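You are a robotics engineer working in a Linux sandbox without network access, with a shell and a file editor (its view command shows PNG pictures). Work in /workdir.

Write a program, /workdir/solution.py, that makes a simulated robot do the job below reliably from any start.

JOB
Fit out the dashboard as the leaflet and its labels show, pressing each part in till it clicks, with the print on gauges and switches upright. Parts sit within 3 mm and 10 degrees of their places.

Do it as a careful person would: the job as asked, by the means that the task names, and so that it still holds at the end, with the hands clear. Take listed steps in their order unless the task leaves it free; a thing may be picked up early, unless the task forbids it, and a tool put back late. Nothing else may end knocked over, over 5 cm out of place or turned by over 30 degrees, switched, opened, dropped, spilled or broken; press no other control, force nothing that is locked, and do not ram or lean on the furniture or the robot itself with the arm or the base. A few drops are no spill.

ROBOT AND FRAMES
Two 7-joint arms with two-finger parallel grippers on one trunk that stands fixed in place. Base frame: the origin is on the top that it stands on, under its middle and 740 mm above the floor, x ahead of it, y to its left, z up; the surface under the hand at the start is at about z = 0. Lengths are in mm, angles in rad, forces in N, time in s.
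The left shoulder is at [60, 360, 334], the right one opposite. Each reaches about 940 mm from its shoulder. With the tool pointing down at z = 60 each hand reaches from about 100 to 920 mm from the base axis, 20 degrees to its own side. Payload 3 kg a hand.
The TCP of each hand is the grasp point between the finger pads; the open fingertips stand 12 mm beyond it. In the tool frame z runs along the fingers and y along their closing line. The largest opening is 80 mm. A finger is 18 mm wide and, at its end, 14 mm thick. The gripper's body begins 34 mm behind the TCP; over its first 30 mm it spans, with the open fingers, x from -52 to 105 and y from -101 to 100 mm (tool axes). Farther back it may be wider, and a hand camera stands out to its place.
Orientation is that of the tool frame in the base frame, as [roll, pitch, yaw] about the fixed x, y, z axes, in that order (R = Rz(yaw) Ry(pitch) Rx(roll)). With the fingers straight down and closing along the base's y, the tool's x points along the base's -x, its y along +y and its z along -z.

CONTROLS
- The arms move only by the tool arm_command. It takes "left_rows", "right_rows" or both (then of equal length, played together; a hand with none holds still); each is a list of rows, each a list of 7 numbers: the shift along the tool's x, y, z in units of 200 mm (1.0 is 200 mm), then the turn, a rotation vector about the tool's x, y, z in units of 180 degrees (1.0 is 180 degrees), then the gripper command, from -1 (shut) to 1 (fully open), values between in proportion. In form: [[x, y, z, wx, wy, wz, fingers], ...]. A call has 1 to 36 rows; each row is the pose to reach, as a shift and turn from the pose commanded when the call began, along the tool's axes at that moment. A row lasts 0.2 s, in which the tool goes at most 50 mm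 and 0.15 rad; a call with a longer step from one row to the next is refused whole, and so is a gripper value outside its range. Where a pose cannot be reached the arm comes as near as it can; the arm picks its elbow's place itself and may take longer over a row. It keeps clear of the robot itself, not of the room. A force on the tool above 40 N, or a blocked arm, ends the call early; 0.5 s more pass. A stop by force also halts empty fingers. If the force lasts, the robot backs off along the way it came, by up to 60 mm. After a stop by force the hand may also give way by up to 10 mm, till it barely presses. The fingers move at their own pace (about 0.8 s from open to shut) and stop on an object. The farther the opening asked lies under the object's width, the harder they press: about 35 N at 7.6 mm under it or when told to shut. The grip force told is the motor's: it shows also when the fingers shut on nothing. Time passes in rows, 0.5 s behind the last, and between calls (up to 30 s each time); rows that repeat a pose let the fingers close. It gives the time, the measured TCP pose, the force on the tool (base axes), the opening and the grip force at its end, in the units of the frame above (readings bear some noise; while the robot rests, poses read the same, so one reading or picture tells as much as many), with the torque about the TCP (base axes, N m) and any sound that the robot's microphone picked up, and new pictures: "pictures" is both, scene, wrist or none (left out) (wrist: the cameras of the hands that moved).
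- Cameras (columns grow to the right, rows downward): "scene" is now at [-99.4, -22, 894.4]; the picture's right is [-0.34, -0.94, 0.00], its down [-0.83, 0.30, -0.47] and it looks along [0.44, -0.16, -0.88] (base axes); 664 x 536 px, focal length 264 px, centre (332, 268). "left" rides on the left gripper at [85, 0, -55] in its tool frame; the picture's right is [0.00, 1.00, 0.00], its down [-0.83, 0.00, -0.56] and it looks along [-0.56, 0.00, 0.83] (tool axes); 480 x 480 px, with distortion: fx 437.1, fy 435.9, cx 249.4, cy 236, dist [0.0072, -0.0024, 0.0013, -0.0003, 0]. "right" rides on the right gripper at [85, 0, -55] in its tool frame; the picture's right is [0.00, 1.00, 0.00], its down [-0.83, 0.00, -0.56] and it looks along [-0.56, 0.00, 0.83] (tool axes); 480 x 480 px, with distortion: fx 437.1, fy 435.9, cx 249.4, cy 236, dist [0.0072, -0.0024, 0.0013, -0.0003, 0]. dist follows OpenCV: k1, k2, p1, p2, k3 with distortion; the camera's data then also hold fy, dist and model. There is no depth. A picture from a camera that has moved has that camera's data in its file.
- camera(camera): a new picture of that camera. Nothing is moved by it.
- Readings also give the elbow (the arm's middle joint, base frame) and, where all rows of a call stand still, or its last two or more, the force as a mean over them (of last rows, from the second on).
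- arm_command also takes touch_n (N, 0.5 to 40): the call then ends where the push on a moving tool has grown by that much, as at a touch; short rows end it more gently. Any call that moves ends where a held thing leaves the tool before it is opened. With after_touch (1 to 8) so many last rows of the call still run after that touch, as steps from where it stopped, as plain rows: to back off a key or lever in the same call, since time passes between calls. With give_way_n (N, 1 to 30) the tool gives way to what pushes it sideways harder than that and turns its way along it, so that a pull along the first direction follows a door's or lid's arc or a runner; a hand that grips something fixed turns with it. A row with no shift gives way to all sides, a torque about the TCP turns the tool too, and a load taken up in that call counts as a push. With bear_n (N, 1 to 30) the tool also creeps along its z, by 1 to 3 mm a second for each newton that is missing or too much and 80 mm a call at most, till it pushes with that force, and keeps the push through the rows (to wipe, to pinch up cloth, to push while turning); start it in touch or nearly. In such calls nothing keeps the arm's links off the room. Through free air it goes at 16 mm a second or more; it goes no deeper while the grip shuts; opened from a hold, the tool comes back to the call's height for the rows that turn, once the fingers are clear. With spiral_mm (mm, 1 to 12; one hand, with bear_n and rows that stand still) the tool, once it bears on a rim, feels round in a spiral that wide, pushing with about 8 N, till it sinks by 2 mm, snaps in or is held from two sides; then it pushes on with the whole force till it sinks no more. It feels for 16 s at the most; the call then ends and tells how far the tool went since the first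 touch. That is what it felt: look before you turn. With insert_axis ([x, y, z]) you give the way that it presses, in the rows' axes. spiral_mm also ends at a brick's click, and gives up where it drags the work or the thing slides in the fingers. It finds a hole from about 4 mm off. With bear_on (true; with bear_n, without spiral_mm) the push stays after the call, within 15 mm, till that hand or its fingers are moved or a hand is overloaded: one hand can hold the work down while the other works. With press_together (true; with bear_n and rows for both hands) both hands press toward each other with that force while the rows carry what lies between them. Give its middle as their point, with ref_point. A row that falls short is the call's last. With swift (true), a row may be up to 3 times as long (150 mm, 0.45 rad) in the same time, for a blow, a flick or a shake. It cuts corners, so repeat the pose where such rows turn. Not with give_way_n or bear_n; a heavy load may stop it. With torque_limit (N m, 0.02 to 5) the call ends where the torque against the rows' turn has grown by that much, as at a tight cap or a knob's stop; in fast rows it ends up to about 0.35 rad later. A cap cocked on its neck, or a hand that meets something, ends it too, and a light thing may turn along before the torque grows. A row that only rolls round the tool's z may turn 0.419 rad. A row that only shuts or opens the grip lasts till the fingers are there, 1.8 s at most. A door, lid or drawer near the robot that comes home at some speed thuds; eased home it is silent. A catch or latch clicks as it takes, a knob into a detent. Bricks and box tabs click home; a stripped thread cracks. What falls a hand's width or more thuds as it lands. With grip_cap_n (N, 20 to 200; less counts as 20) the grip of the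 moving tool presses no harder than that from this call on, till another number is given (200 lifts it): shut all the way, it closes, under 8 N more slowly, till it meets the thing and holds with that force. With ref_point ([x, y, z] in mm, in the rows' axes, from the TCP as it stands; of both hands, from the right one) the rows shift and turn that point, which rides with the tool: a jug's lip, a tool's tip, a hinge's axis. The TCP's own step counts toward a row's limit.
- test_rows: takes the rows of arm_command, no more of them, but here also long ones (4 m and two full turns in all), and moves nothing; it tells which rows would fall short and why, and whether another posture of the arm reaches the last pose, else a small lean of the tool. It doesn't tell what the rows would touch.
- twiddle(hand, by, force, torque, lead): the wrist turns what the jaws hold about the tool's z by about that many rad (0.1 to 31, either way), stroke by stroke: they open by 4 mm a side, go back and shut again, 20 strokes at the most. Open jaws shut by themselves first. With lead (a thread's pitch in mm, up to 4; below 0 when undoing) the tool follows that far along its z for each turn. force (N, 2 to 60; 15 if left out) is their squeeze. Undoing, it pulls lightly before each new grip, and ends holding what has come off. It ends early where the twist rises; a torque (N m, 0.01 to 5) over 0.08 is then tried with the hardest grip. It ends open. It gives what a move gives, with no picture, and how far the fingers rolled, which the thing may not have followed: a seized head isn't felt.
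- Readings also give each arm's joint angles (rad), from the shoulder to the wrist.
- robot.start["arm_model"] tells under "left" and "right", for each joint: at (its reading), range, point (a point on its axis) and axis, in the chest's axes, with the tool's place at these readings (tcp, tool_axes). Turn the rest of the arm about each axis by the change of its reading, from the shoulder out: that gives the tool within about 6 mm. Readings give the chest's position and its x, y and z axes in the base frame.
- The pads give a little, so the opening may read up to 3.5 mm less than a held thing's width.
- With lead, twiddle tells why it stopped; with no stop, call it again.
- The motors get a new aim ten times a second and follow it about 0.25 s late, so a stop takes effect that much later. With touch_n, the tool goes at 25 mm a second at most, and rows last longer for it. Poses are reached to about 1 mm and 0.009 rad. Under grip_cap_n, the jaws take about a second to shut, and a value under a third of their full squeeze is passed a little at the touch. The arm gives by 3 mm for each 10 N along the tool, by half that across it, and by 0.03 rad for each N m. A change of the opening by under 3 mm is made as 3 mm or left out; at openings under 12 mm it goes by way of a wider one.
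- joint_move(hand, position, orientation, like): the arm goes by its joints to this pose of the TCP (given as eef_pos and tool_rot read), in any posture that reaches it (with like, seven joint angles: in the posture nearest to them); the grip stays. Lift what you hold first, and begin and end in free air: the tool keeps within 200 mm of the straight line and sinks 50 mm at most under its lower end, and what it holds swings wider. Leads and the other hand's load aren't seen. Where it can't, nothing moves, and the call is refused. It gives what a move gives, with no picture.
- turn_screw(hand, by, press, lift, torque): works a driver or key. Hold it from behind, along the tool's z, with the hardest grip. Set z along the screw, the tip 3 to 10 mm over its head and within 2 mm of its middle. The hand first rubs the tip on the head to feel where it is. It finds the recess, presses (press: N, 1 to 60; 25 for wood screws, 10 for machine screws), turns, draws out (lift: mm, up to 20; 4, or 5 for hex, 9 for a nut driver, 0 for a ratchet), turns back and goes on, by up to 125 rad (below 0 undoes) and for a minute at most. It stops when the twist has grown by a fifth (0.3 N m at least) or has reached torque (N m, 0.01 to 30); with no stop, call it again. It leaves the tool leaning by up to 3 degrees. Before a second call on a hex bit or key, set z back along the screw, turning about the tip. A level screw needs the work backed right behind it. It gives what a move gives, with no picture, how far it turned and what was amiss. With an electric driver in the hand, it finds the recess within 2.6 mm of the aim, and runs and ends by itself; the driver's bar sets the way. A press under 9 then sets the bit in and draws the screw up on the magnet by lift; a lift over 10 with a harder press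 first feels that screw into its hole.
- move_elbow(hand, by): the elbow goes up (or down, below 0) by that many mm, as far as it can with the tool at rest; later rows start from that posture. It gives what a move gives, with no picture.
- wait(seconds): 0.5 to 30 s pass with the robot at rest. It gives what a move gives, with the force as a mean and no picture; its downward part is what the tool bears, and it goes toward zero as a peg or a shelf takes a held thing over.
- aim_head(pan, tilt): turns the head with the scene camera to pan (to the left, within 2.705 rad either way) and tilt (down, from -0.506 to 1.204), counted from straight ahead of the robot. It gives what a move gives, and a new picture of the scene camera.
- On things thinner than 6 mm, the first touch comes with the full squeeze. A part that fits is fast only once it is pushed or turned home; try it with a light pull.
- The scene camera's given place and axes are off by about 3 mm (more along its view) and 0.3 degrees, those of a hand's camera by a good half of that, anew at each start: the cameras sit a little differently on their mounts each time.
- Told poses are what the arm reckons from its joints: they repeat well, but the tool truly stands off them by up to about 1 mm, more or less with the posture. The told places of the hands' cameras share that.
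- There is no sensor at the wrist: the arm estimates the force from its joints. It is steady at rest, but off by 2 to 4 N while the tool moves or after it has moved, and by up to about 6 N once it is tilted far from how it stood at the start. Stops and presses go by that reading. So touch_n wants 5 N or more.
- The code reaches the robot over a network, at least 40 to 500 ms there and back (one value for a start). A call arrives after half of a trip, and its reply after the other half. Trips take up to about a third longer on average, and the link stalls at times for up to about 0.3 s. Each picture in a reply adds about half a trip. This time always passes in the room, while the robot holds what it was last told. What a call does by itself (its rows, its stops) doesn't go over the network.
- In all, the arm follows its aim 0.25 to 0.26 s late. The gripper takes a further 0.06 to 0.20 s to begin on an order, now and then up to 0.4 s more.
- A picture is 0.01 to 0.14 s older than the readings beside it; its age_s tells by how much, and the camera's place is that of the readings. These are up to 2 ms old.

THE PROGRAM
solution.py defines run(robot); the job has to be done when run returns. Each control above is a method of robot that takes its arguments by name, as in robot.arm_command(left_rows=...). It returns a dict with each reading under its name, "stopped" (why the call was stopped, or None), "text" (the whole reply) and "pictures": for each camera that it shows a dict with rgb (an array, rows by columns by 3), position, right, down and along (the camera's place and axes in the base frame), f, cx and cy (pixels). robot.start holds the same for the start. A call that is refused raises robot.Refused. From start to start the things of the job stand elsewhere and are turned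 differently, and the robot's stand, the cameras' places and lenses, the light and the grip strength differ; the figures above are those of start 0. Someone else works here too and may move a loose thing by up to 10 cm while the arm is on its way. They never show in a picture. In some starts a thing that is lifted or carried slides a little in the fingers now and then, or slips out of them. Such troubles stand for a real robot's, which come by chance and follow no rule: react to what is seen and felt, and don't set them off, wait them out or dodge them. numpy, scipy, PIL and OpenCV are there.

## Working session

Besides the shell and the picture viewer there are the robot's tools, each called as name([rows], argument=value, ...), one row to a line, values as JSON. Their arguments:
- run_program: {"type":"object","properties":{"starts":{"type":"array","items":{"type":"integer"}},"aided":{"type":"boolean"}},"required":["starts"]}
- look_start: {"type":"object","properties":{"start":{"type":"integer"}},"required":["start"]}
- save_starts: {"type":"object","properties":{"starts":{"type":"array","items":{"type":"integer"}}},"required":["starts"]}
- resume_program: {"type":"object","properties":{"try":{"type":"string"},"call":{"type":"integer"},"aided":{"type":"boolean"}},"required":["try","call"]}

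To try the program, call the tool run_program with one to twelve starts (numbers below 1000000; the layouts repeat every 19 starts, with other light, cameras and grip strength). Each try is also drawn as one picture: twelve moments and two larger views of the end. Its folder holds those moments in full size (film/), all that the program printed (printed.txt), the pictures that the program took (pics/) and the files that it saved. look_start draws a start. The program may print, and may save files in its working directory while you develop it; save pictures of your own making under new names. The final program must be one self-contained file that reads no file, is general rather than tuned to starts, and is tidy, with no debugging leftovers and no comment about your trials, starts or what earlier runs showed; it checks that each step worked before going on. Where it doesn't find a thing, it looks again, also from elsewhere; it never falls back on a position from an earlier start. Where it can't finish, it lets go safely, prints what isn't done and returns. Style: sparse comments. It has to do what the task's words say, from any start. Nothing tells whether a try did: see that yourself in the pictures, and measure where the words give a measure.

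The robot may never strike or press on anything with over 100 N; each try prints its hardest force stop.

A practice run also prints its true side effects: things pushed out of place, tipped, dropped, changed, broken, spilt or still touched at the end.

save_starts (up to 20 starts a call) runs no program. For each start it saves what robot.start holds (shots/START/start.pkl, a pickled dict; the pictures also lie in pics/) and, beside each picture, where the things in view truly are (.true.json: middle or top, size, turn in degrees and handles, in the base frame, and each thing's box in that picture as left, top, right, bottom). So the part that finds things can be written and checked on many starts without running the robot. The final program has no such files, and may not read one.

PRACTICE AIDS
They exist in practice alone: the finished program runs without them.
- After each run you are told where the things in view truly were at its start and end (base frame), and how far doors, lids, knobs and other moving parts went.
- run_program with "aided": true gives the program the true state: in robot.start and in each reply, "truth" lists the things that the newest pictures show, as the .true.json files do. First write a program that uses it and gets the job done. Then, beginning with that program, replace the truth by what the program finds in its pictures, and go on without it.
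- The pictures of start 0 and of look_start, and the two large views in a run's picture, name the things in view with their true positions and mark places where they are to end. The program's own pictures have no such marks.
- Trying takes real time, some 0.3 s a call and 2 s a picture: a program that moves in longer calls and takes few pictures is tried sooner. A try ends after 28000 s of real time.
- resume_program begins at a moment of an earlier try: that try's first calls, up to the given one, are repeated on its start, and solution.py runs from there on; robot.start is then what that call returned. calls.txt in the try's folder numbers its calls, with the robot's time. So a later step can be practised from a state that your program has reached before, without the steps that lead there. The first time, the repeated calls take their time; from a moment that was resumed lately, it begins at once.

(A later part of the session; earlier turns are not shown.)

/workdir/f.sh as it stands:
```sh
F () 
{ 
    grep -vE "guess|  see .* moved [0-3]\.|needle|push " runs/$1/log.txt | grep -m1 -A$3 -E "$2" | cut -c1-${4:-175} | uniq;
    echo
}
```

run_program(starts=[86,87,90,92,93,94,95,96,97,98,99,108])

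```text
start 86: the program ran to its end; ended at 856 s after 437 calls; force stops 0; side effects: none; picture: runs/040_start86/film.png
truly, at the start (base frame, mm): fuel gauge middle [109.0, 1.0, 20.0], turned -31.0 degrees; volt gauge middle [369.0, -44.0, 20.0], turned -39.0 degrees; trim gauge middle [260.0, 21.0, 20.0], turned -74.0 degrees; rocker switch middle [312.0, -148.0, 18.0], turned -63.0 degrees; blade fuse middle [569.0, -580.0, 19.0], turned -66.0 degrees; rocker switch middle [217.0, -242.0, 18.0], turned -15.0 degrees; blade fuse middle [613.0, -678.0, 19.0], turned -66.0 degrees; rocker switch middle [278.0, -79.0, 18.0], turned -30.0 degrees; blade fuse middle [539.0, -514.0, 19.0], turned -66.0 degrees; rocker switch middle [113.0, -175.0, 18.0], turned -25.0 degrees; blade fuse middle [598.0, -646.0, 19.0], turned -66.0 degrees; rocker switch middle [179.0, -41.0, 18.0], turned -41.0 degrees; blade fuse middle [554.0, -547.0, 19.0], turned -66.0 degrees; rocker switch middle [79.0, -124.0, 18.0], turned -59.0 degrees; blade fuse middle [584.0, -613.0, 19.0], turned -66.0 degrees; fuse cover middle [693.0, -564.0, 13.0], turned -38.0 degrees
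truly, at the end (base frame, mm): fuel gauge middle [425.0, -183.0, 36.0], turned -42.0 degrees; volt gauge middle [477.0, -235.0, 36.0], turned -42.0 degrees; trim gauge middle [528.0, -286.0, 36.0], turned -40.0 degrees; rocker switch middle [359.0, -221.0, 42.0], turned -45.0 degrees; rocker switch middle [386.0, -249.0, 42.0], turned -45.0 degrees; rocker switch middle [414.0, -276.0, 42.0], turned -45.0 degrees; rocker switch middle [441.0, -304.0, 42.0], turned -45.0 degrees; rocker switch middle [469.0, -332.0, 42.0], turned -45.0 degrees; rocker switch middle [496.0, -359.0, 42.0], turned -45.0 degrees; fuse cover middle [378.0, -340.0, 59.0], turned -45.0 degrees; power outlet middle [578.0, -334.0, 33.0], turned -16.0 degrees; outlet cap middle [578.0, -334.0, 57.0], turned -55.0 degrees; stop button middle [529.0, -392.0, 42.0], turned -62.0 degrees; panel leaflet middle [655.0, -86.0, 133.0], turned -47.0 degrees; fuse stand middle [576.0, -596.0, 8.0], turned -66.0 degrees
real 740 s, cpu 91 s
Not done: nothing

start 87: the program ran to its end; ended at 967 s after 477 calls; force stops 0; side effects: none; picture: runs/040_start87/film.png
truly, at the start (base frame, mm): fuel gauge middle [349.0, 67.0, 20.0], turned -81.0 degrees; volt gauge middle [426.0, -34.0, 20.0], turned -19.0 degrees; trim gauge middle [344.0, -78.0, 20.0], turned -55.0 degrees; rocker switch middle [267.0, -137.0, 18.0], turned -41.0 degrees; blade fuse middle [457.0, -564.0, 19.0], turned -7.0 degrees; rocker switch middle [229.0, -324.0, 18.0], turned -75.0 degrees; blade fuse middle [564.0, -577.0, 19.0], turned -7.0 degrees; rocker switch middle [230.0, -193.0, 18.0], turned -29.0 degrees; blade fuse middle [386.0, -555.0, 19.0], turned -7.0 degrees; rocker switch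 middle [210.0, -119.0, 18.0], turned -57.0 degrees; blade fuse middle [529.0, -573.0, 19.0], turned -7.0 degrees; rocker switch middle [227.0, 34.0, 18.0], turned -79.0 degrees; blade fuse middle [421.0, -560.0, 19.0], turned -7.0 degrees; rocker switch middle [90.0, -145.0, 18.0], turned -58.0 degrees; blade fuse middle [493.0, -568.0, 19.0], turned -7.0 degrees; fuse cover middle [678.0, -572.0, 13.0], turned -54.0 degrees
truly, at the end (base frame, mm): fuel gauge middle [425.0, -183.0, 36.0], turned -41.0 degrees; trim gauge middle [528.0, -286.0, 36.0], turned -44.0 degrees; rocker switch middle [359.0, -221.0, 42.0], turned -45.0 degrees; rocker switch middle [386.0, -249.0, 42.0], turned -45.0 degrees; rocker switch middle [414.0, -276.0, 42.0], turned -45.0 degrees; rocker switch middle [441.0, -304.0, 42.0], turned -45.0 degrees; rocker switch middle [496.0, -359.0, 42.0], turned -45.0 degrees; fuse cover middle [378.0, -340.0, 59.0], turned -45.0 degrees; power outlet middle [578.0, -334.0, 33.0], turned -38.0 degrees; outlet cap middle [578.0, -334.0, 57.0], turned -9.0 degrees; stop button middle [529.0, -392.0, 42.0], turned -21.0 degrees; fuse stand middle [475.0, -566.0, 8.0], turned -7.0 degrees; panel leaflet middle [677.0, -27.0, 133.0], turned -46.0 degrees
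real 919 s, cpu 167 s
Not done: nothing

start 90: the program ran to its end; ended at 1003 s after 450 calls; force stops 0; side effects: none; picture: runs/040_start90/film.png
truly, at the start (base frame, mm): fuel gauge middle [203.0, 88.0, 20.0], turned -14.0 degrees; volt gauge middle [434.0, -16.0, 20.0], turned -37.0 degrees; trim gauge middle [368.0, 51.0, 20.0], turned -16.0 degrees; rocker switch middle [341.0, -107.0, 18.0], turned -43.0 degrees; blade fuse middle [633.0, -589.0, 19.0], turned -34.0 degrees; rocker switch middle [239.0, -201.0, 18.0], turned -74.0 degrees; blade fuse middle [723.0, -649.0, 19.0], turned -34.0 degrees; rocker switch middle [260.0, -45.0, 18.0], turned -65.0 degrees; blade fuse middle [573.0, -548.0, 19.0], turned -34.0 degrees; rocker switch middle [199.0, -281.0, 18.0], turned -15.0 degrees; blade fuse middle [693.0, -629.0, 19.0], turned -34.0 degrees; rocker switch middle [215.0, -125.0, 18.0], turned -31.0 degrees; blade fuse middle [603.0, -568.0, 19.0], turned -34.0 degrees; rocker switch middle [74.0, -179.0, 18.0], turned -7.0 degrees; blade fuse middle [663.0, -609.0, 19.0], turned -34.0 degrees; fuse cover middle [689.0, -505.0, 13.0], turned -45.0 degrees
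truly, at the end (base frame, mm): fuel gauge middle [425.0, -183.0, 36.0], turned -43.0 degrees; volt gauge middle [477.0, -235.0, 36.0], turned -44.0 degrees; trim gauge middle [528.0, -286.0, 36.0], turned -46.0 degrees; rocker switch middle [359.0, -221.0, 42.0], turned -45.0 degrees; rocker switch middle [386.0, -249.0, 42.0], turned -45.0 degrees; rocker switch middle [414.0, -276.0, 42.0], turned -45.0 degrees; rocker switch middle [441.0, -304.0, 42.0], turned -45.0 degrees; rocker switch middle [469.0, -332.0, 42.0], turned -46.0 degrees; rocker switch middle [180.0, -306.0, 22.0], turned -79.0 degrees; fuse cover middle [378.0, -340.0, 59.0], turned -45.0 degrees; power outlet middle [578.0, -334.0, 33.0], turned -26.0 degrees; outlet cap middle [578.0, -334.0, 57.0], turned -7.0 degrees; stop button middle [529.0, -392.0, 42.0], turned -16.0 degrees; panel leaflet middle [749.0, -165.0, 133.0], turned -49.0 degrees; fuse stand middle [648.0, -599.0, 8.0], turned -34.0 degrees
real 1006 s, cpu 245 s
Not done: PUMP switch

start 92: the program ran to its end; ended at 669 s after 407 calls; force stops 0; side effects: none; picture: runs/040_start92/film.png
truly, at the start (base frame, mm): fuel gauge middle [120.0, 24.0, 20.0], turned -81.0 degrees; volt gauge middle [327.0, -69.0, 20.0], turned -35.0 degrees; trim gauge middle [283.0, 16.0, 20.0], turned -46.0 degrees; rocker switch middle [280.0, -135.0, 18.0], turned -63.0 degrees; blade fuse middle [630.0, -546.0, 19.0], turned -45.0 degrees; rocker switch middle [224.0, -284.0, 18.0], turned -73.0 degrees; blade fuse middle [706.0, -623.0, 19.0], turned -45.0 degrees; rocker switch middle [227.0, -199.0, 18.0], turned -45.0 degrees; blade fuse middle [580.0, -495.0, 19.0], turned -45.0 degrees; rocker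 switch middle [102.0, -221.0, 18.0], turned -81.0 degrees; blade fuse middle [681.0, -597.0, 19.0], turned -45.0 degrees; rocker switch middle [183.0, -113.0, 18.0], turned -51.0 degrees; blade fuse middle [605.0, -520.0, 19.0], turned -45.0 degrees; rocker switch middle [69.0, -147.0, 18.0], turned -13.0 degrees; blade fuse middle [656.0, -572.0, 19.0], turned -45.0 degrees; fuse cover middle [702.0, -522.0, 13.0], turned -39.0 degrees
truly, at the end (base frame, mm): fuel gauge middle [425.0, -183.0, 36.0], turned -45.0 degrees; volt gauge middle [477.0, -235.0, 36.0], turned -45.0 degrees; trim gauge middle [528.0, -286.0, 36.0], turned -46.0 degrees; rocker switch middle [359.0, -221.0, 42.0], turned -45.0 degrees; blade fuse middle [310.0, -271.0, 58.0], turned -45.0 degrees; rocker switch middle [386.0, -249.0, 42.0], turned -45.0 degrees; blade fuse middle [337.0, -299.0, 58.0], turned -45.0 degrees; rocker switch middle [414.0, -276.0, 42.0], turned -45.0 degrees; rocker switch middle [441.0, -304.0, 42.0], turned -45.0 degrees; blade fuse middle [392.0, -354.0, 58.0], turned -45.0 degrees; rocker switch middle [469.0, -332.0, 42.0], turned -45.0 degrees; rocker switch middle [496.0, -359.0, 42.0], turned -45.0 degrees; blade fuse middle [448.0, -409.0, 58.0], turned -45.0 degrees; fuse cover middle [378.0, -340.0, 59.0], turned -45.0 degrees; power outlet middle [578.0, -334.0, 33.0], turned -51.0 degrees; outlet cap middle [578.0, -334.0, 57.0], turned -28.0 degrees
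real 614 s, cpu 52 s
Not done: nothing

start 93: the program ran to its end; ended at 665 s after 389 calls; force stops 1, the hardest at 40 N; side effects: none; picture: runs/040_start93/film.png
truly, at the start (base frame, mm): fuel gauge middle [109.0, -19.0, 20.0], turned -63.0 degrees; volt gauge middle [382.0, -55.0, 20.0], turned -44.0 degrees; trim gauge middle [360.0, 44.0, 20.0], turned -75.0 degrees; rocker switch middle [342.0, -120.0, 18.0], turned -28.0 degrees; blade fuse middle [452.0, -589.0, 19.0], turned -39.0 degrees; rocker switch middle [222.0, -216.0, 18.0], turned -71.0 degrees; blade fuse middle [536.0, -657.0, 19.0], turned -39.0 degrees; rocker switch middle [295.0, -169.0, 18.0], turned -76.0 degrees; blade fuse middle [396.0, -544.0, 19.0], turned -39.0 degrees; rocker switch middle [196.0, -164.0, 18.0], turned -34.0 degrees; blade fuse middle [508.0, -634.0, 19.0], turned -39.0 degrees; rocker switch middle [228.0, 7.0, 18.0], turned -14.0 degrees; blade fuse middle [424.0, -567.0, 19.0], turned -39.0 degrees; rocker switch middle [59.0, -163.0, 18.0], turned -25.0 degrees; blade fuse middle [480.0, -612.0, 19.0], turned -39.0 degrees; fuse cover middle [622.0, -582.0, 13.0], turned -72.0 degrees
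truly, at the end (base frame, mm): fuel gauge middle [425.0, -183.0, 36.0], turned -42.0 degrees; volt gauge middle [477.0, -235.0, 36.0], turned -44.0 degrees; trim gauge middle [528.0, -286.0, 36.0], turned -45.0 degrees; rocker switch middle [359.0, -221.0, 42.0], turned -45.0 degrees; rocker switch middle [386.0, -249.0, 42.0], turned -45.0 degrees; rocker switch middle [414.0, -276.0, 42.0], turned -45.0 degrees; rocker switch middle [441.0, -304.0, 42.0], turned -45.0 degrees; rocker switch middle [469.0, -332.0, 42.0], turned -46.0 degrees; rocker switch middle [496.0, -359.0, 42.0], turned -46.0 degrees; fuse cover middle [378.0, -340.0, 59.0], turned -45.0 degrees; power outlet middle [578.0, -334.0, 33.0], turned -11.0 degrees; outlet cap middle [578.0, -334.0, 57.0], turned -20.0 degrees; stop button middle [529.0, -392.0, 42.0], turned -20.0 degrees; panel leaflet middle [680.0, -77.0, 133.0], turned -46.0 degrees; fuse stand middle [466.0, -601.0, 8.0], turned -39.0 degrees
real 596 s, cpu 51 s
Not done: nothing

start 94: the program ran to its end; ended at 806 s after 446 calls; force stops 1, the hardest at 40 N; side effects: none; picture: runs/040_start94/film.png
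truly, at the start (base frame, mm): fuel gauge middle [184.0, 60.0, 20.0], turned -28.0 degrees; volt gauge middle [357.0, -59.0, 20.0], turned -63.0 degrees; trim gauge middle [302.0, 62.0, 20.0], turned -40.0 degrees; rocker switch middle [294.0, -163.0, 18.0], turned -44.0 degrees; blade fuse middle [613.0, -586.0, 19.0], turned -74.0 degrees; rocker switch middle [201.0, -321.0, 18.0], turned -38.0 degrees; blade fuse middle [642.0, -690.0, 19.0], turned -74.0 degrees; rocker switch middle [200.0, -231.0, 18.0], turned -34.0 degrees; blade fuse middle [594.0, -517.0, 19.0], turned -74.0 degrees; rocker switch middle [151.0, -143.0, 18.0], turned -42.0 degrees; blade fuse middle [632.0, -655.0, 19.0], turned -74.0 degrees; rocker switch middle [267.0, -12.0, 18.0], turned -65.0 degrees; blade fuse middle [603.0, -551.0, 19.0], turned -74.0 degrees; rocker switch middle [229.0, -140.0, 18.0], turned -65.0 degrees; blade fuse middle [623.0, -621.0, 19.0], turned -74.0 degrees; fuse cover middle [671.0, -492.0, 13.0], turned -49.0 degrees
truly, at the end (base frame, mm): fuel gauge middle [425.0, -183.0, 36.0], turned -43.0 degrees; volt gauge middle [477.0, -235.0, 36.0], turned -44.0 degrees; trim gauge middle [528.0, -286.0, 36.0], turned -43.0 degrees; rocker switch middle [359.0, -221.0, 42.0], turned -45.0 degrees; rocker switch middle [386.0, -249.0, 42.0], turned -45.0 degrees; rocker switch middle [414.0, -276.0, 42.0], turned -45.0 degrees; rocker switch middle [441.0, -304.0, 42.0], turned -45.0 degrees; rocker switch middle [469.0, -332.0, 42.0], turned -45.0 degrees; rocker switch middle [496.0, -359.0, 42.0], turned -45.0 degrees; fuse cover middle [378.0, -340.0, 59.0], turned -45.0 degrees; power outlet middle [578.0, -334.0, 33.0], turned -45.0 degrees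; outlet cap middle [578.0, -334.0, 57.0], turned -21.0 degrees; stop button middle [529.0, -392.0, 42.0], turned -49.0 degrees; panel leaflet middle [602.0, -51.0, 133.0], turned -52.0 degrees; fuse stand middle [618.0, -603.0, 8.0], turned -75.0 degrees
real 819 s, cpu 136 s
Not done: nothing

start 95: the program ran to its end; ended at 651 s after 396 calls; force stops 2, the hardest at 40 N; side effects: none; picture: runs/040_start95/film.png
truly, at the start (base frame, mm): fuel gauge middle [213.0, 57.0, 20.0], turned -62.0 degrees; volt gauge middle [365.0, -52.0, 20.0], turned -32.0 degrees; trim gauge middle [263.0, -12.0, 20.0], turned -48.0 degrees; rocker switch middle [310.0, -129.0, 18.0], turned -73.0 degrees; blade fuse middle [506.0, -614.0, 19.0], turned -12.0 degrees; rocker switch middle [245.0, -168.0, 18.0], turned -16.0 degrees; blade fuse middle [612.0, -636.0, 19.0], turned -12.0 degrees; rocker switch middle [236.0, -99.0, 18.0], turned -39.0 degrees; blade fuse middle [436.0, -599.0, 19.0], turned -12.0 degrees; rocker switch middle [155.0, -176.0, 18.0], turned -22.0 degrees; blade fuse middle [577.0, -629.0, 19.0], turned -12.0 degrees; rocker switch middle [166.0, -28.0, 18.0], turned -20.0 degrees; blade fuse middle [471.0, -607.0, 19.0], turned -12.0 degrees; rocker switch middle [71.0, -131.0, 18.0], turned -20.0 degrees; blade fuse middle [541.0, -621.0, 19.0], turned -12.0 degrees; fuse cover middle [638.0, -516.0, 13.0], turned -40.0 degrees
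truly, at the end (base frame, mm): fuel gauge middle [425.0, -183.0, 36.0], turned -41.0 degrees; volt gauge middle [477.0, -235.0, 36.0], turned -43.0 degrees; trim gauge middle [528.0, -286.0, 36.0], turned -44.0 degrees; rocker switch middle [359.0, -221.0, 42.0], turned -45.0 degrees; rocker switch middle [386.0, -249.0, 42.0], turned -45.0 degrees; rocker switch middle [414.0, -276.0, 42.0], turned -45.0 degrees; rocker switch middle [441.0, -304.0, 42.0], turned -45.0 degrees; rocker switch middle [469.0, -332.0, 42.0], turned -46.0 degrees; rocker switch middle [496.0, -359.0, 42.0], turned -45.0 degrees; fuse cover middle [378.0, -340.0, 59.0], turned -45.0 degrees; power outlet middle [578.0, -334.0, 33.0], turned -47.0 degrees; outlet cap middle [578.0, -334.0, 57.0], turned -73.0 degrees; stop button middle [529.0, -392.0, 42.0], turned -58.0 degrees; panel leaflet middle [678.0, -106.0, 133.0], turned -49.0 degrees; fuse stand middle [524.0, -618.0, 8.0], turned -12.0 degrees
real 583 s, cpu 47 s
Not done: nothing

start 96: the program ran to its end; ended at 978 s after 451 calls; force stops 0; side effects: none; picture: runs/040_start96/film.png
truly, at the start (base frame, mm): fuel gauge middle [359.0, 51.0, 20.0], turned -35.0 degrees; volt gauge middle [444.0, -34.0, 20.0], turned -56.0 degrees; trim gauge middle [250.0, 33.0, 20.0], turned -52.0 degrees; rocker switch middle [274.0, -117.0, 18.0], turned -43.0 degrees; blade fuse middle [538.0, -588.0, 19.0], turned -21.0 degrees; rocker switch middle [226.0, -229.0, 18.0], turned -80.0 degrees; blade fuse middle [639.0, -626.0, 19.0], turned -21.0 degrees; rocker switch middle [309.0, -52.0, 18.0], turned -59.0 degrees; blade fuse middle [470.0, -563.0, 19.0], turned -21.0 degrees; rocker switch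 middle [208.0, -150.0, 18.0], turned -68.0 degrees; blade fuse middle [605.0, -613.0, 19.0], turned -21.0 degrees; rocker switch middle [135.0, -39.0, 18.0], turned -40.0 degrees; blade fuse middle [504.0, -575.0, 19.0], turned -21.0 degrees; rocker switch middle [73.0, -165.0, 18.0], turned -54.0 degrees; blade fuse middle [571.0, -601.0, 19.0], turned -21.0 degrees; fuse cover middle [711.0, -556.0, 13.0], turned -61.0 degrees
truly, at the end (base frame, mm): fuel gauge middle [425.0, -183.0, 36.0], turned -49.0 degrees; volt gauge middle [477.0, -235.0, 36.0], turned -46.0 degrees; trim gauge middle [528.0, -286.0, 36.0], turned -46.0 degrees; rocker switch middle [359.0, -221.0, 42.0], turned -45.0 degrees; rocker switch middle [386.0, -249.0, 42.0], turned -45.0 degrees; rocker switch middle [414.0, -276.0, 42.0], turned -45.0 degrees; rocker switch middle [441.0, -304.0, 42.0], turned -45.0 degrees; rocker switch middle [469.0, -332.0, 42.0], turned -45.0 degrees; rocker switch middle [496.0, -359.0, 42.0], turned -45.0 degrees; fuse cover middle [378.0, -340.0, 59.0], turned -45.0 degrees; power outlet middle [578.0, -334.0, 33.0], turned -21.0 degrees; outlet cap middle [578.0, -334.0, 57.0], turned -24.0 degrees; stop button middle [529.0, -392.0, 42.0], turned -39.0 degrees; panel leaflet middle [745.0, -169.0, 133.0], turned -58.0 degrees; fuse stand middle [555.0, -594.0, 8.0], turned -21.0 degrees
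real 960 s, cpu 171 s
Not done: nothing

start 97: the program ran to its end; ended at 689 s after 402 calls; force stops 1, the hardest at 40 N; side effects: none; picture: runs/040_start97/film.png
truly, at the start (base frame, mm): fuel gauge middle [127.0, -1.0, 20.0], turned -11.0 degrees; volt gauge middle [329.0, -74.0, 20.0], turned -46.0 degrees; trim gauge middle [290.0, 54.0, 20.0], turned -53.0 degrees; rocker switch middle [303.0, -148.0, 18.0], turned -33.0 degrees; blade fuse middle [592.0, -630.0, 19.0], turned -38.0 degrees; rocker switch middle [205.0, -353.0, 18.0], turned -6.0 degrees; blade fuse middle [677.0, -697.0, 19.0], turned -38.0 degrees; rocker switch middle [222.0, -80.0, 18.0], turned -42.0 degrees; blade fuse middle [536.0, -586.0, 19.0], turned -38.0 degrees; rocker switch middle [156.0, -239.0, 18.0], turned -52.0 degrees; blade fuse middle [649.0, -675.0, 19.0], turned -38.0 degrees; rocker switch middle [230.0, 11.0, 18.0], turned -53.0 degrees; blade fuse middle [564.0, -608.0, 19.0], turned -38.0 degrees; rocker switch middle [165.0, -160.0, 18.0], turned -41.0 degrees; blade fuse middle [621.0, -653.0, 19.0], turned -38.0 degrees; fuse cover middle [704.0, -549.0, 13.0], turned -48.0 degrees
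truly, at the end (base frame, mm): fuel gauge middle [425.0, -183.0, 36.0], turned -37.0 degrees; volt gauge middle [477.0, -235.0, 36.0], turned -46.0 degrees; trim gauge middle [528.0, -286.0, 36.0], turned -46.0 degrees; rocker switch middle [359.0, -221.0, 42.0], turned -45.0 degrees; rocker switch middle [386.0, -249.0, 42.0], turned -45.0 degrees; rocker switch middle [414.0, -276.0, 42.0], turned -45.0 degrees; rocker switch middle [441.0, -304.0, 42.0], turned -45.0 degrees; rocker switch middle [469.0, -332.0, 42.0], turned -45.0 degrees; rocker switch middle [496.0, -359.0, 42.0], turned -44.0 degrees; fuse cover middle [378.0, -340.0, 59.0], turned -45.0 degrees; power outlet middle [578.0, -334.0, 33.0], turned -61.0 degrees; outlet cap middle [578.0, -334.0, 57.0], turned -46.0 degrees; stop button middle [529.0, -392.0, 42.0], turned -82.0 degrees; panel leaflet middle [602.0, -78.0, 133.0], turned -34.0 degrees; fuse stand middle [607.0, -642.0, 8.0], turned -38.0 degrees
real 650 s, cpu 56 s
Not done: nothing

start 98: the program ran to its end; ended at 715 s after 418 calls; force stops 0; side effects: none; picture: runs/040_start98/film.png
truly, at the start (base frame, mm): fuel gauge middle [357.0, 50.0, 20.0], turned -66.0 degrees; volt gauge middle [331.0, -83.0, 20.0], turned -48.0 degrees; trim gauge middle [260.0, -4.0, 20.0], turned -41.0 degrees; rocker switch middle [280.0, -135.0, 18.0], turned -31.0 degrees; blade fuse middle [464.0, -557.0, 19.0], turned -59.0 degrees; rocker switch middle [203.0, -348.0, 18.0], turned -10.0 degrees; blade fuse middle [520.0, -649.0, 19.0], turned -59.0 degrees; rocker switch middle [216.0, -81.0, 18.0], turned -50.0 degrees; blade fuse middle [427.0, -495.0, 19.0], turned -59.0 degrees; rocker switch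 middle [152.0, -225.0, 18.0], turned -39.0 degrees; blade fuse middle [501.0, -619.0, 19.0], turned -59.0 degrees; rocker switch middle [200.0, -163.0, 18.0], turned -52.0 degrees; blade fuse middle [445.0, -526.0, 19.0], turned -59.0 degrees; rocker switch middle [130.0, -57.0, 18.0], turned -30.0 degrees; blade fuse middle [483.0, -588.0, 19.0], turned -59.0 degrees; fuse cover middle [663.0, -544.0, 13.0], turned -34.0 degrees
truly, at the end (base frame, mm): fuel gauge middle [425.0, -183.0, 36.0], turned -45.0 degrees; volt gauge middle [477.0, -235.0, 36.0], turned -46.0 degrees; trim gauge middle [528.0, -286.0, 36.0], turned -46.0 degrees; rocker switch middle [359.0, -221.0, 42.0], turned -45.0 degrees; blade fuse middle [310.0, -271.0, 58.0], turned -45.0 degrees; rocker switch middle [386.0, -249.0, 42.0], turned -44.0 degrees; blade fuse middle [336.0, -298.0, 58.0], turned -45.0 degrees; rocker switch middle [414.0, -276.0, 42.0], turned -45.0 degrees; rocker switch middle [441.0, -304.0, 42.0], turned -45.0 degrees; blade fuse middle [392.0, -354.0, 58.0], turned -45.0 degrees; rocker switch middle [469.0, -332.0, 42.0], turned -45.0 degrees; blade fuse middle [420.0, -381.0, 58.0], turned -45.0 degrees; rocker switch middle [496.0, -359.0, 42.0], turned -45.0 degrees; blade fuse middle [447.0, -409.0, 58.0], turned -45.0 degrees; fuse cover middle [378.0, -340.0, 59.0], turned -45.0 degrees; power outlet middle [578.0, -334.0, 33.0], turned -37.0 degrees
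real 691 s, cpu 72 s
Not done: nothing

start 99: the program ran to its end; ended at 718 s after 424 calls; force stops 0; side effects: none; picture: runs/040_start99/film.png
truly, at the start (base frame, mm): fuel gauge middle [345.0, 71.0, 20.0], turned -41.0 degrees; volt gauge middle [431.0, -57.0, 20.0], turned -13.0 degrees; trim gauge middle [250.0, 13.0, 20.0], turned -49.0 degrees; rocker switch middle [338.0, -88.0, 18.0], turned -55.0 degrees; blade fuse middle [535.0, -604.0, 19.0], turned -68.0 degrees; rocker switch middle [213.0, -355.0, 18.0], turned -84.0 degrees; blade fuse middle [576.0, -704.0, 19.0], turned -68.0 degrees; rocker switch middle [314.0, -27.0, 18.0], turned -46.0 degrees; blade fuse middle [507.0, -538.0, 19.0], turned -68.0 degrees; rocker switch middle [203.0, -196.0, 18.0], turned -26.0 degrees; blade fuse middle [562.0, -671.0, 19.0], turned -68.0 degrees; rocker switch middle [232.0, -71.0, 18.0], turned -39.0 degrees; blade fuse middle [521.0, -571.0, 19.0], turned -68.0 degrees; rocker switch middle [135.0, -48.0, 18.0], turned -39.0 degrees; blade fuse middle [549.0, -638.0, 19.0], turned -68.0 degrees; fuse cover middle [690.0, -581.0, 13.0], turned -42.0 degrees
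truly, at the end (base frame, mm): fuel gauge middle [425.0, -183.0, 36.0], turned -46.0 degrees; volt gauge middle [477.0, -235.0, 36.0], turned -45.0 degrees; trim gauge middle [528.0, -286.0, 36.0], turned -45.0 degrees; rocker switch middle [359.0, -221.0, 42.0], turned -45.0 degrees; rocker switch middle [386.0, -249.0, 42.0], turned -45.0 degrees; rocker switch middle [414.0, -276.0, 42.0], turned -45.0 degrees; rocker switch middle [441.0, -304.0, 42.0], turned -45.0 degrees; rocker switch middle [469.0, -332.0, 42.0], turned -45.0 degrees; rocker switch middle [496.0, -359.0, 42.0], turned -45.0 degrees; fuse cover middle [378.0, -340.0, 59.0], turned -45.0 degrees; power outlet middle [578.0, -334.0, 33.0], turned -24.0 degrees; outlet cap middle [578.0, -334.0, 57.0], turned -41.0 degrees; stop button middle [529.0, -392.0, 42.0], turned -76.0 degrees; panel leaflet middle [711.0, -226.0, 133.0], turned -44.0 degrees; fuse stand middle [542.0, -621.0, 8.0], turned -68.0 degrees
real 690 s, cpu 77 s
Not done: nothing

start 108: the program ran to its end; ended at 722 s after 421 calls; force stops 3, the hardest at 40 N; side effects: none; picture: runs/040_start108/film.png
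truly, at the start (base frame, mm): fuel gauge middle [146.0, 43.0, 20.0], turned -30.0 degrees; volt gauge middle [360.0, -63.0, 20.0], turned -71.0 degrees; trim gauge middle [325.0, 44.0, 20.0], turned -67.0 degrees; rocker switch middle [294.0, -123.0, 18.0], turned -31.0 degrees; rocker switch middle [179.0, -213.0, 18.0], turned -65.0 degrees; rocker switch middle [253.0, -181.0, 18.0], turned -70.0 degrees; rocker switch middle [126.0, -256.0, 18.0], turned -59.0 degrees; rocker switch middle [222.0, -5.0, 18.0], turned -10.0 degrees; rocker switch middle [152.0, -123.0, 18.0], turned -25.0 degrees; fuse cover middle [676.0, -511.0, 13.0], turned -40.0 degrees; power outlet middle [721.0, -339.0, 22.0], turned -31.0 degrees; outlet cap middle [763.0, -510.0, 9.0], turned -58.0 degrees; stop button middle [812.0, -481.0, 22.0], turned -62.0 degrees; panel leaflet middle [691.0, -91.0, 133.0], turned -40.0 degrees; fuse stand middle [485.0, -600.0, 8.0], turned -18.0 degrees
truly, at the end (base frame, mm): fuel gauge middle [425.0, -183.0, 36.0], turned -45.0 degrees; volt gauge middle [477.0, -235.0, 36.0], turned -44.0 degrees; trim gauge middle [528.0, -286.0, 36.0], turned -44.0 degrees; rocker switch middle [359.0, -221.0, 42.0], turned -45.0 degrees; rocker switch middle [386.0, -249.0, 42.0], turned -45.0 degrees; rocker switch middle [414.0, -276.0, 42.0], turned -45.0 degrees; rocker switch middle [441.0, -304.0, 42.0], turned -45.0 degrees; rocker switch middle [469.0, -332.0, 42.0], turned -45.0 degrees; rocker switch middle [496.0, -359.0, 42.0], turned -45.0 degrees; fuse cover middle [378.0, -340.0, 59.0], turned -45.0 degrees; power outlet middle [578.0, -334.0, 33.0], turned -31.0 degrees; outlet cap middle [578.0, -334.0, 57.0], turned -58.0 degrees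; stop button middle [529.0, -392.0, 42.0], turned -60.0 degrees; panel leaflet middle [691.0, -91.0, 133.0], turned -40.0 degrees; fuse stand middle [485.0, -600.0, 8.0], turned -18.0 degrees
real 688 s, cpu 83 s
Not done: nothing
```

```bash
cd /workdir && . ./f.sh; F 040_start90 "^PUMP" 60 170 | head -70; F 040_start97 "^FUEL" 8; grep -m3 needle runs/040_start97/log.txt
```

```text
PUMP switch: t 344 call 188 right cost 8.4 width 22/38 lean 36
    drift right [0.36, -0.26, -0.31, -0.0, 0.01, -0.27, -0.16]
  grip 21.5 of 22.3 off [-0.  -0.  -0.5] 
    drift right [-0.48, 0.14, 0.53, 0.02, 0.09, 0.27, -0.01]
    unlike right [0.25, 0.25, 0.19, -0.23, 0.09, 0.36, 0.13]
    ! joint_move heard: thud
    ! joint_move stopped (right hand): the held thing left the tool; the commanded pose is now the measured one
SLIP PUMP switch at [ 234.9 -299.4  154.5  -21.9] call 202
  see PUMP switch merit 1.30 at [ 196.4 -304.1   16.8  -80.1] down [-0.  -1.  -0.3] 
PUMP switch: t 380 call 209 RELAY left cost 24.4 width 24/40 lean 48 shift 4 put 48 down [-0.  -1.  -0.3] at [ 222.2 -216.1   16.5 -125.1]
  grip 40.0 of 24.4 off [-10.5   0.9   8. ] stopped in row 9 (left hand): the force on the tool changed 
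TROUBLE the fingers missed the PUMP switch (call 216)
PUMP switch: t 406 call 216 RELAY right cost 25.1 width 24/40 lean 48 shift 4 put 48 down [ 0.  -1.  -0.3] at [ 222.2 -216.1   16.3 -124.4]
  grip 40.0 of 24.4 off [-11.8   0.2  10.4] stopped in row 8 (right hand): the force on the tool changed
    drift right [-0.37, -0.05, 0.46, 0.07, 0.18, 0.16, -0.07]
TROUBLE the fingers missed the PUMP switch (call 225)
TROUBLE the PUMP switch is out of reach (call 225)
  see PUMP switch merit 1.23 at [ 196.2 -301.8   14.7  -77.5] down [ 0.  -1.  -0.3] 
TROUBLE the PUMP switch is out of reach (call 229)
  see PUMP switch merit 1.33 at [ 197.6 -303.3   15.2  -78.4] down [-0.  -1.  -0.2] 
TROUBLE the PUMP switch is out of reach (call 232)
  see PUMP switch merit 1.23 at [ 196.  -301.8   13.5  -77.8] down [ 0.  -1.  -0.3] 
TROUBLE the PUMP switch is out of reach (call 235)
  see PUMP switch merit 1.31 at [ 197.4 -303.9   13.5  -79.3] down [-0.  -1.  -0.2] 
TROUBLE the PUMP switch is out of reach (call 238)
  see PUMP switch merit 1.24 at [ 195.9 -301.5   12.2  -77.5] down [-0.  -1.  -0.3] 
TROUBLE the PUMP switch is out of reach (call 241)
  see PUMP switch merit 1.33 at [ 197.9 -304.4   12.6  -79.5] down [-0.  -1.  -0.2] 
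PUMP switch: t 524 call 244 RELAY right cost 28.1 width 24/40 lean 48 shift 3 put 48 down [-0.  -1.  -0.2] at [ 222.2 -216.1   17.6 -124.5]
TROUBLE the PUMP switch is out of reach (call 248)
  see PUMP switch merit 1.27 at [ 195.  -300.1   14.8  -77.8] down [ 0.1 -0.9 -0.3] 
TROUBLE the PUMP switch is out of reach (call 252)
  see PUMP switch merit 1.30 at [ 197.5 -303.1   15.9  -78.5] down [-0.  -1.  -0.2] 
TROUBLE the PUMP switch is out of reach (call 255)
  see PUMP switch merit 1.21 at [ 196.2 -301.5   14.3  -77.3] down [ 0.  -1.  -0.3] 
TROUBLE the PUMP switch is out of reach (call 258)
  see PUMP switch merit 1.38 at [ 198.2 -304.7   17.8  -75.9] down [-0.1 -1.  -0.2] 
TROUBLE the PUMP switch is out of reach (call 261)
  see PUMP switch merit 1.08 at [ 196.7 -301.7   15.6  -78. ] down [ 0.  -1.  -0.3] 
TROUBLE the PUMP switch is out of reach (call 264)
  see PUMP switch merit 1.33 at [ 198.4 -304.6   17.6  -75.7] down [-0.1 -1.  -0.2] 
TROUBLE the PUMP switch is out of reach (call 267)
GIVE UP PUMP switch
  stand ['red', 'yellow', 'tan', 'green', 'blue', 'purple']
5 A fuse: t 668 call 270 right cost 5.0 width 5/21 lean 24
  grip 4.4 of 5.0 off [-0.2 -0.5  0. ] 
  hand 0.50 [ 1.  -0.2  0. ] [0.  0.1 0. ] slid 0.60 [ 1.7 -0.2 -0.6] [0. 1. 0.] width 4.4
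  hole 0.82 [-0.5  0.4  0.8] aim [ 0.3 -0.3  3.1] in -0.6 of 6.3 clicks 0
  spiral 5.6 off [-0.2  0.2] clicks 1
3 A fuse: t 702 call 288 right cost 5.6 width 5/21 lean 12
  grip 4.4 of 5.0 off [ 0.5 -0.7 -0. ] 
  hand 0.93 [-0.1 -0.6  0.2] [-0.2 -0.   0.2] slid 0.89 [-0.6 -0.8  0.6] [-0.7 -0.5  0.6] width 4.4
  hole 0.86 [-0.5 -0.1  0.3] aim [-0.2  0.4  2.2] in 0.4 of 6.3 clicks 0
  spiral 6.2 off [0.1 1. ] clicks 1
    drift right [0.21, -0.44, -0.14, -0.01, 0.27, 0.42, -0.15]
10 A fuse: t 740 call 306 right cost 3.5 width 5/21 lean 12
  grip 4.4 of 5.0 off [-0.3  0.2  0.6] 
  hand 0.82 [-0.1 -0.3 -0. ] [-0.1 -0.1 -0. ] slid 0.84 [-0.1 -0.4  0.1] [-0.4 -0.6 -0.1] width 4.4
  hole 0.85 [-0.6  0.2  0.7] aim [ 0.5 -0.2  3.1] in 0.5 of 6.3 clicks 0
  spiral 2.9 off [-0.6  1.1] clicks 0
15 A fuse: t 773 call 324 right cost 3.0 width 5/21 lean -0

FUEL gauge: t 20 call 7 right cost 5.6 width 58/74 lean -12
    drift right [0.06, 0.25, -0.13, 0.0, -0.31, -0.22, 0.24]
  grip 56.8 of 58.0 off [-0.5 -0.  -0.4] 
    drift right [-0.15, -0.3, 0.25, 0.0, 0.4, 0.25, -0.25]
  hand 0.49 [-0.7  0.4 -1. ] [ 0.2  0.1 -0.1] slid 0.40 [-0.1 -0.6 -0.9] [-0.9 -0.9  0.2] width 56.8
  hole 0.73 [0.6 0.4 0.1] aim [-0.   0.   3.4] in 0.9 of 24.0 clicks 0
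    ! arm_command stopped in row 3 (right hand): the force on the tool passed its limit at 40 N (the readings are from after the stop); the commanded pose is now the measured 
  spiral 23.4 off [-1.3 -1.1] clicks 0
  press FUEL gauge 20 {}: top [ 0.4 -0.   1.2] clicks True

  needle -5.0
  needle 0.8
  needle 0.3
```

```bash
cd /workdir && for d in runs/040_start*; do [ $d = runs/040_start90 ] && continue; echo "== $d"; grep -E "TROUBLE|SLIP|LOST|pop|RELAY|GIVE|shut on|view:|! " $d/log.txt | cut -c1-130 | uniq | head -12; done
```

```text
== runs/040_start108
  LOST stop button at [ 152.7 -113.3    0.   -45.1]
    ! arm_command stopped in row 2 (right hand): the force on the tool passed its limit at 40 N (the readings are from after the s
TROUBLE the left arm does not reach the HORN switch (call 145)
HORN switch: t 237 call 145 RELAY left cost 16.4 width 22/38 lean -24 shift 14
TROUBLE the left arm does not reach the HORN switch (call 148)
HORN switch: t 241 call 148 RELAY left cost 17.6 width 22/38 lean -33 shift 14
  LOST PUMP switch at [ 806.7 -479.5    0.  -105.1]
    ! arm_command stopped in row 3 (right hand): the force on the tool passed its limit at 40 N (the readings are from after the s
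== runs/040_start86
    ! joint_move heard: thud
    ! joint_move stopped (left hand): the held thing left the tool; the commanded pose is now the measured one
SLIP NAV switch at [ 387.5 -106.7  277.9  -40.1] call 89
NAV switch: t 171 call 93 RELAY left cost 8.0 width 47/63 lean -24 shift 7 put 56 down [-0.1 -0.  -1. ] at [365.6 -73.3   1.4  89.
TROUBLE the right arm does not reach the PUMP switch (call 230)
TROUBLE the right arm does not reach the PUMP switch (call 233)
== runs/040_start87
  LOST VOLTS gauge at [425.1 -33.8  -0.9 -17. ]
    ! arm_command stopped in row 3 (left hand): the held thing left the tool; the commanded pose is now the measured one
SLIP HORN switch at [ 210.9 -120.    77.3  -56.9] call 159
HORN switch: t 305 call 163 RELAY left cost 6.0 width 47/63 lean 48 shift 5 put -24 down [ 0.2  0.  -1. ] at [ 247.1 -184.4    1.9
HORN switch: t 323 call 165 RELAY left cost 6.9 width 47/63 lean 48 shift 6 put -24 down [ 0.3  0.  -1. ] at [ 246.4 -183.6    2.4
    ! joint_move stopped (left hand): the held thing left the tool; the commanded pose is now the measured one
SLIP HORN switch at [ 338.  -262.   137.6  -36.3] call 192
HORN switch: t 406 call 197 RELAY left cost 1.7 width 24/40 lean 48 put -12 down [-0.   0.1 -1. ] at [ 222.7 -271.     0.9  133.3]
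== runs/040_start92
TROUBLE the left arm does not reach the HORN switch (call 151)
== runs/040_start93
    ! arm_command stopped in row 3 (right hand): the force on the tool passed its limit at 40 N (the readings are from after the s
== runs/040_start94
    ! joint_move heard: thud
    ! joint_move stopped (right hand): the held thing left the tool; the commanded pose is now the measured one
SLIP DECK switch at [316.2   2.  101.9 -57. ] call 177
DECK switch: t 294 call 183 RELAY left cost 14.2 width 47/63 lean -0 shift 3 put -0 down [ 1.  -0.1 -0.1] at [ 337.1 -102.    11.7
DECK switch: t 318 call 187 RELAY left cost 13.4 width 47/63 lean -0 shift 5 put -0 down [ 1.   0.  -0.1] at [ 337.1 -102.    10.4
DECK switch: t 361 call 205 RELAY left cost 6.8 width 47/63 lean 48 shift 5 put -24 down [ 0.2  0.  -1. ] at [ 334.8 -100.     1.5
DECK switch: t 382 call 209 RELAY left cost 7.5 width 47/63 lean 48 shift 4 put -24 down [ 0.2  0.  -1. ] at [334.3 -99.3   1.8 -4
DECK switch: t 382 call 210 RELAY left cost 7.8 width 47/63 lean 48 shift 4 put -24 down [ 0.2  0.  -1. ] at [334.1 -99.    2.  -4
DECK switch: t 382 call 211 RELAY left cost 8.9 width 47/63 lean 48 shift 5 put -24 down [ 0.3  0.  -1. ] at [333.3 -98.3   2.7 -4
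    ! arm_command stopped in row 3 (right hand): the force on the tool passed its limit at 40 N (the readings are from after the s
== runs/040_start95
    ! arm_command stopped in row 3 (right hand): the force on the tool passed its limit at 40 N (the readings are from after the s
TROUBLE the fuses cannot be told apart (call 209)
== runs/040_start96
TROUBLE the fingers missed the VOLTS gauge (call 40)
  LOST ANCHOR switch at [ 614.2 -882.3    0.    44.9]
    ! joint_move stopped (left hand): the held thing left the tool; the commanded pose is now the measured one
SLIP HORN switch at [ 408.7 -294.   117.3  -54.4] call 161
HORN switch: t 362 call 168 RELAY right cost 9.3 width 47/63 lean 48 shift 5 put -24 down [ 0.2  0.  -1. ] at [ 303.8 -417.6    1.
HORN switch: t 388 call 172 RELAY right cost 10.4 width 47/63 lean 48 shift 6 put -24 down [ 0.3  0.  -1. ] at [ 302.9 -418.3    2
HORN switch: t 398 call 175 RELAY right cost 10.5 width 47/63 lean 48 shift 7 put -24 down [ 0.3  0.  -1. ] at [ 302.7 -418.5    2
== runs/040_start97
  LOST FUEL gauge at [125.9  -3.5   0.  -44.4]
    ! arm_command stopped in row 3 (right hand): the force on the tool passed its limit at 40 N (the readings are from after the s
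== runs/040_start98
    ! joint_move stopped (right hand): the held thing left the tool; the commanded pose is now the measured one
SLIP VOLTS gauge at [330.9 -82.2  77.8 -48.9] call 40
  LOST ANCHOR switch at [ 673.8 -397.9    0.   -15. ]
  LOST power outlet at [ 638.8 -382.4   -0.6  -45.1]
TROUBLE the fingers missed the fuse cover (call 337)
  LOST power outlet at [ 667.5 -615.3    0.   -45.1]
== runs/040_start99
    ! joint_move heard: thud
    ! joint_move stopped (right hand): the held thing left the tool; the commanded pose is now the measured one
SLIP TRIM gauge at [462.6  18.1 209.6 -27.4] call 62
  LOST ANCHOR switch at [ 699.7 -446.6    0.    75.2]
  LOST power outlet at [ 652.5 -427.3    0.   -44.8]
TROUBLE the fingers missed the fuse cover (call 341)
  LOST fuse cover at [ 689.6 -582.4    0.5  -42. ]
  LOST fuse cover at [ 790.4 -659.     1.5  -41.5]
```

```bash
cd /workdir && ls runs/040_start90/pics | grep png | sed -n 20,40p | tr '\n' ' '; sed -n 203,226p runs/040_start90/calls.txt | tr '\n' ';'; cat sheet.py | head -20
```

```text
163_left.png 167_left.png 176_left.png 194_left.png 203_left.png 213_right.png 227_right.png 229_right.png 246_left.png 249_left.png 258_right.png 268_left.png 272_left.png 275_left.png 279_left.png 282_left.png 286_left.png 290_right.png 295_left.png 298_left.png 302_left.png 203 370.3 s arm_command;204 371.2 s arm_command;205 373.6 s joint_move;206 375.8 s joint_move;207 377.9 s joint_move;208 380.0 s joint_move;209 380.2 s camera;210 396.2 s joint_move;211 396.4 s camera;212 399.5 s test_rows;213 401.0 s arm_command;214 403.6 s arm_command;215 404.7 s arm_command;216 406.2 s arm_command;217 410.6 s joint_move;218 413.0 s joint_move;219 415.5 s joint_move;220 415.8 s camera;221 418.6 s test_rows;222 420.1 s arm_command;223 422.5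 s arm_command;224 423.9 s arm_command;225 425.2 s arm_command;226 430.7 s joint_move;import pickle, numpy as np, cv2
ims=[]
for s in range(19):
    d=pickle.load(open(f'shots/{s}/start.pkl','rb'))
    im=d['pictures']['scene']['rgb'][:,:,::-1].copy()
    im=im[90:400,190:480].copy()
    cv2.putText(im,str(s),(5,25),0,0.8,(0,0,255),2)
    ims.append(im)
    print(s,d['head pan, tilt'],d['left_eef_pos'],d['right_eef_pos'],d['pictures']['scene']['position'],d['pictures']['scene']['f'], d['pictures']['right']['f'])
ims.append(ims[0]*0)
cv2.imwrite('v/sheet.png',np.vstack([np.hstack(ims[i*5:i*5+5]) for i in range(4)]))
```

```bash
cd /workdir && python - <<'EOF'
import cv2,numpy as np,glob
fs=['227_right','229_right','246_left','258_right']
ims=[cv2.imread(f'runs/040_start90/pics/{f}.png') for f in fs]
cv2.imwrite('v/a.png',np.hstack(ims))
EOF
```

```text
(no output)
```

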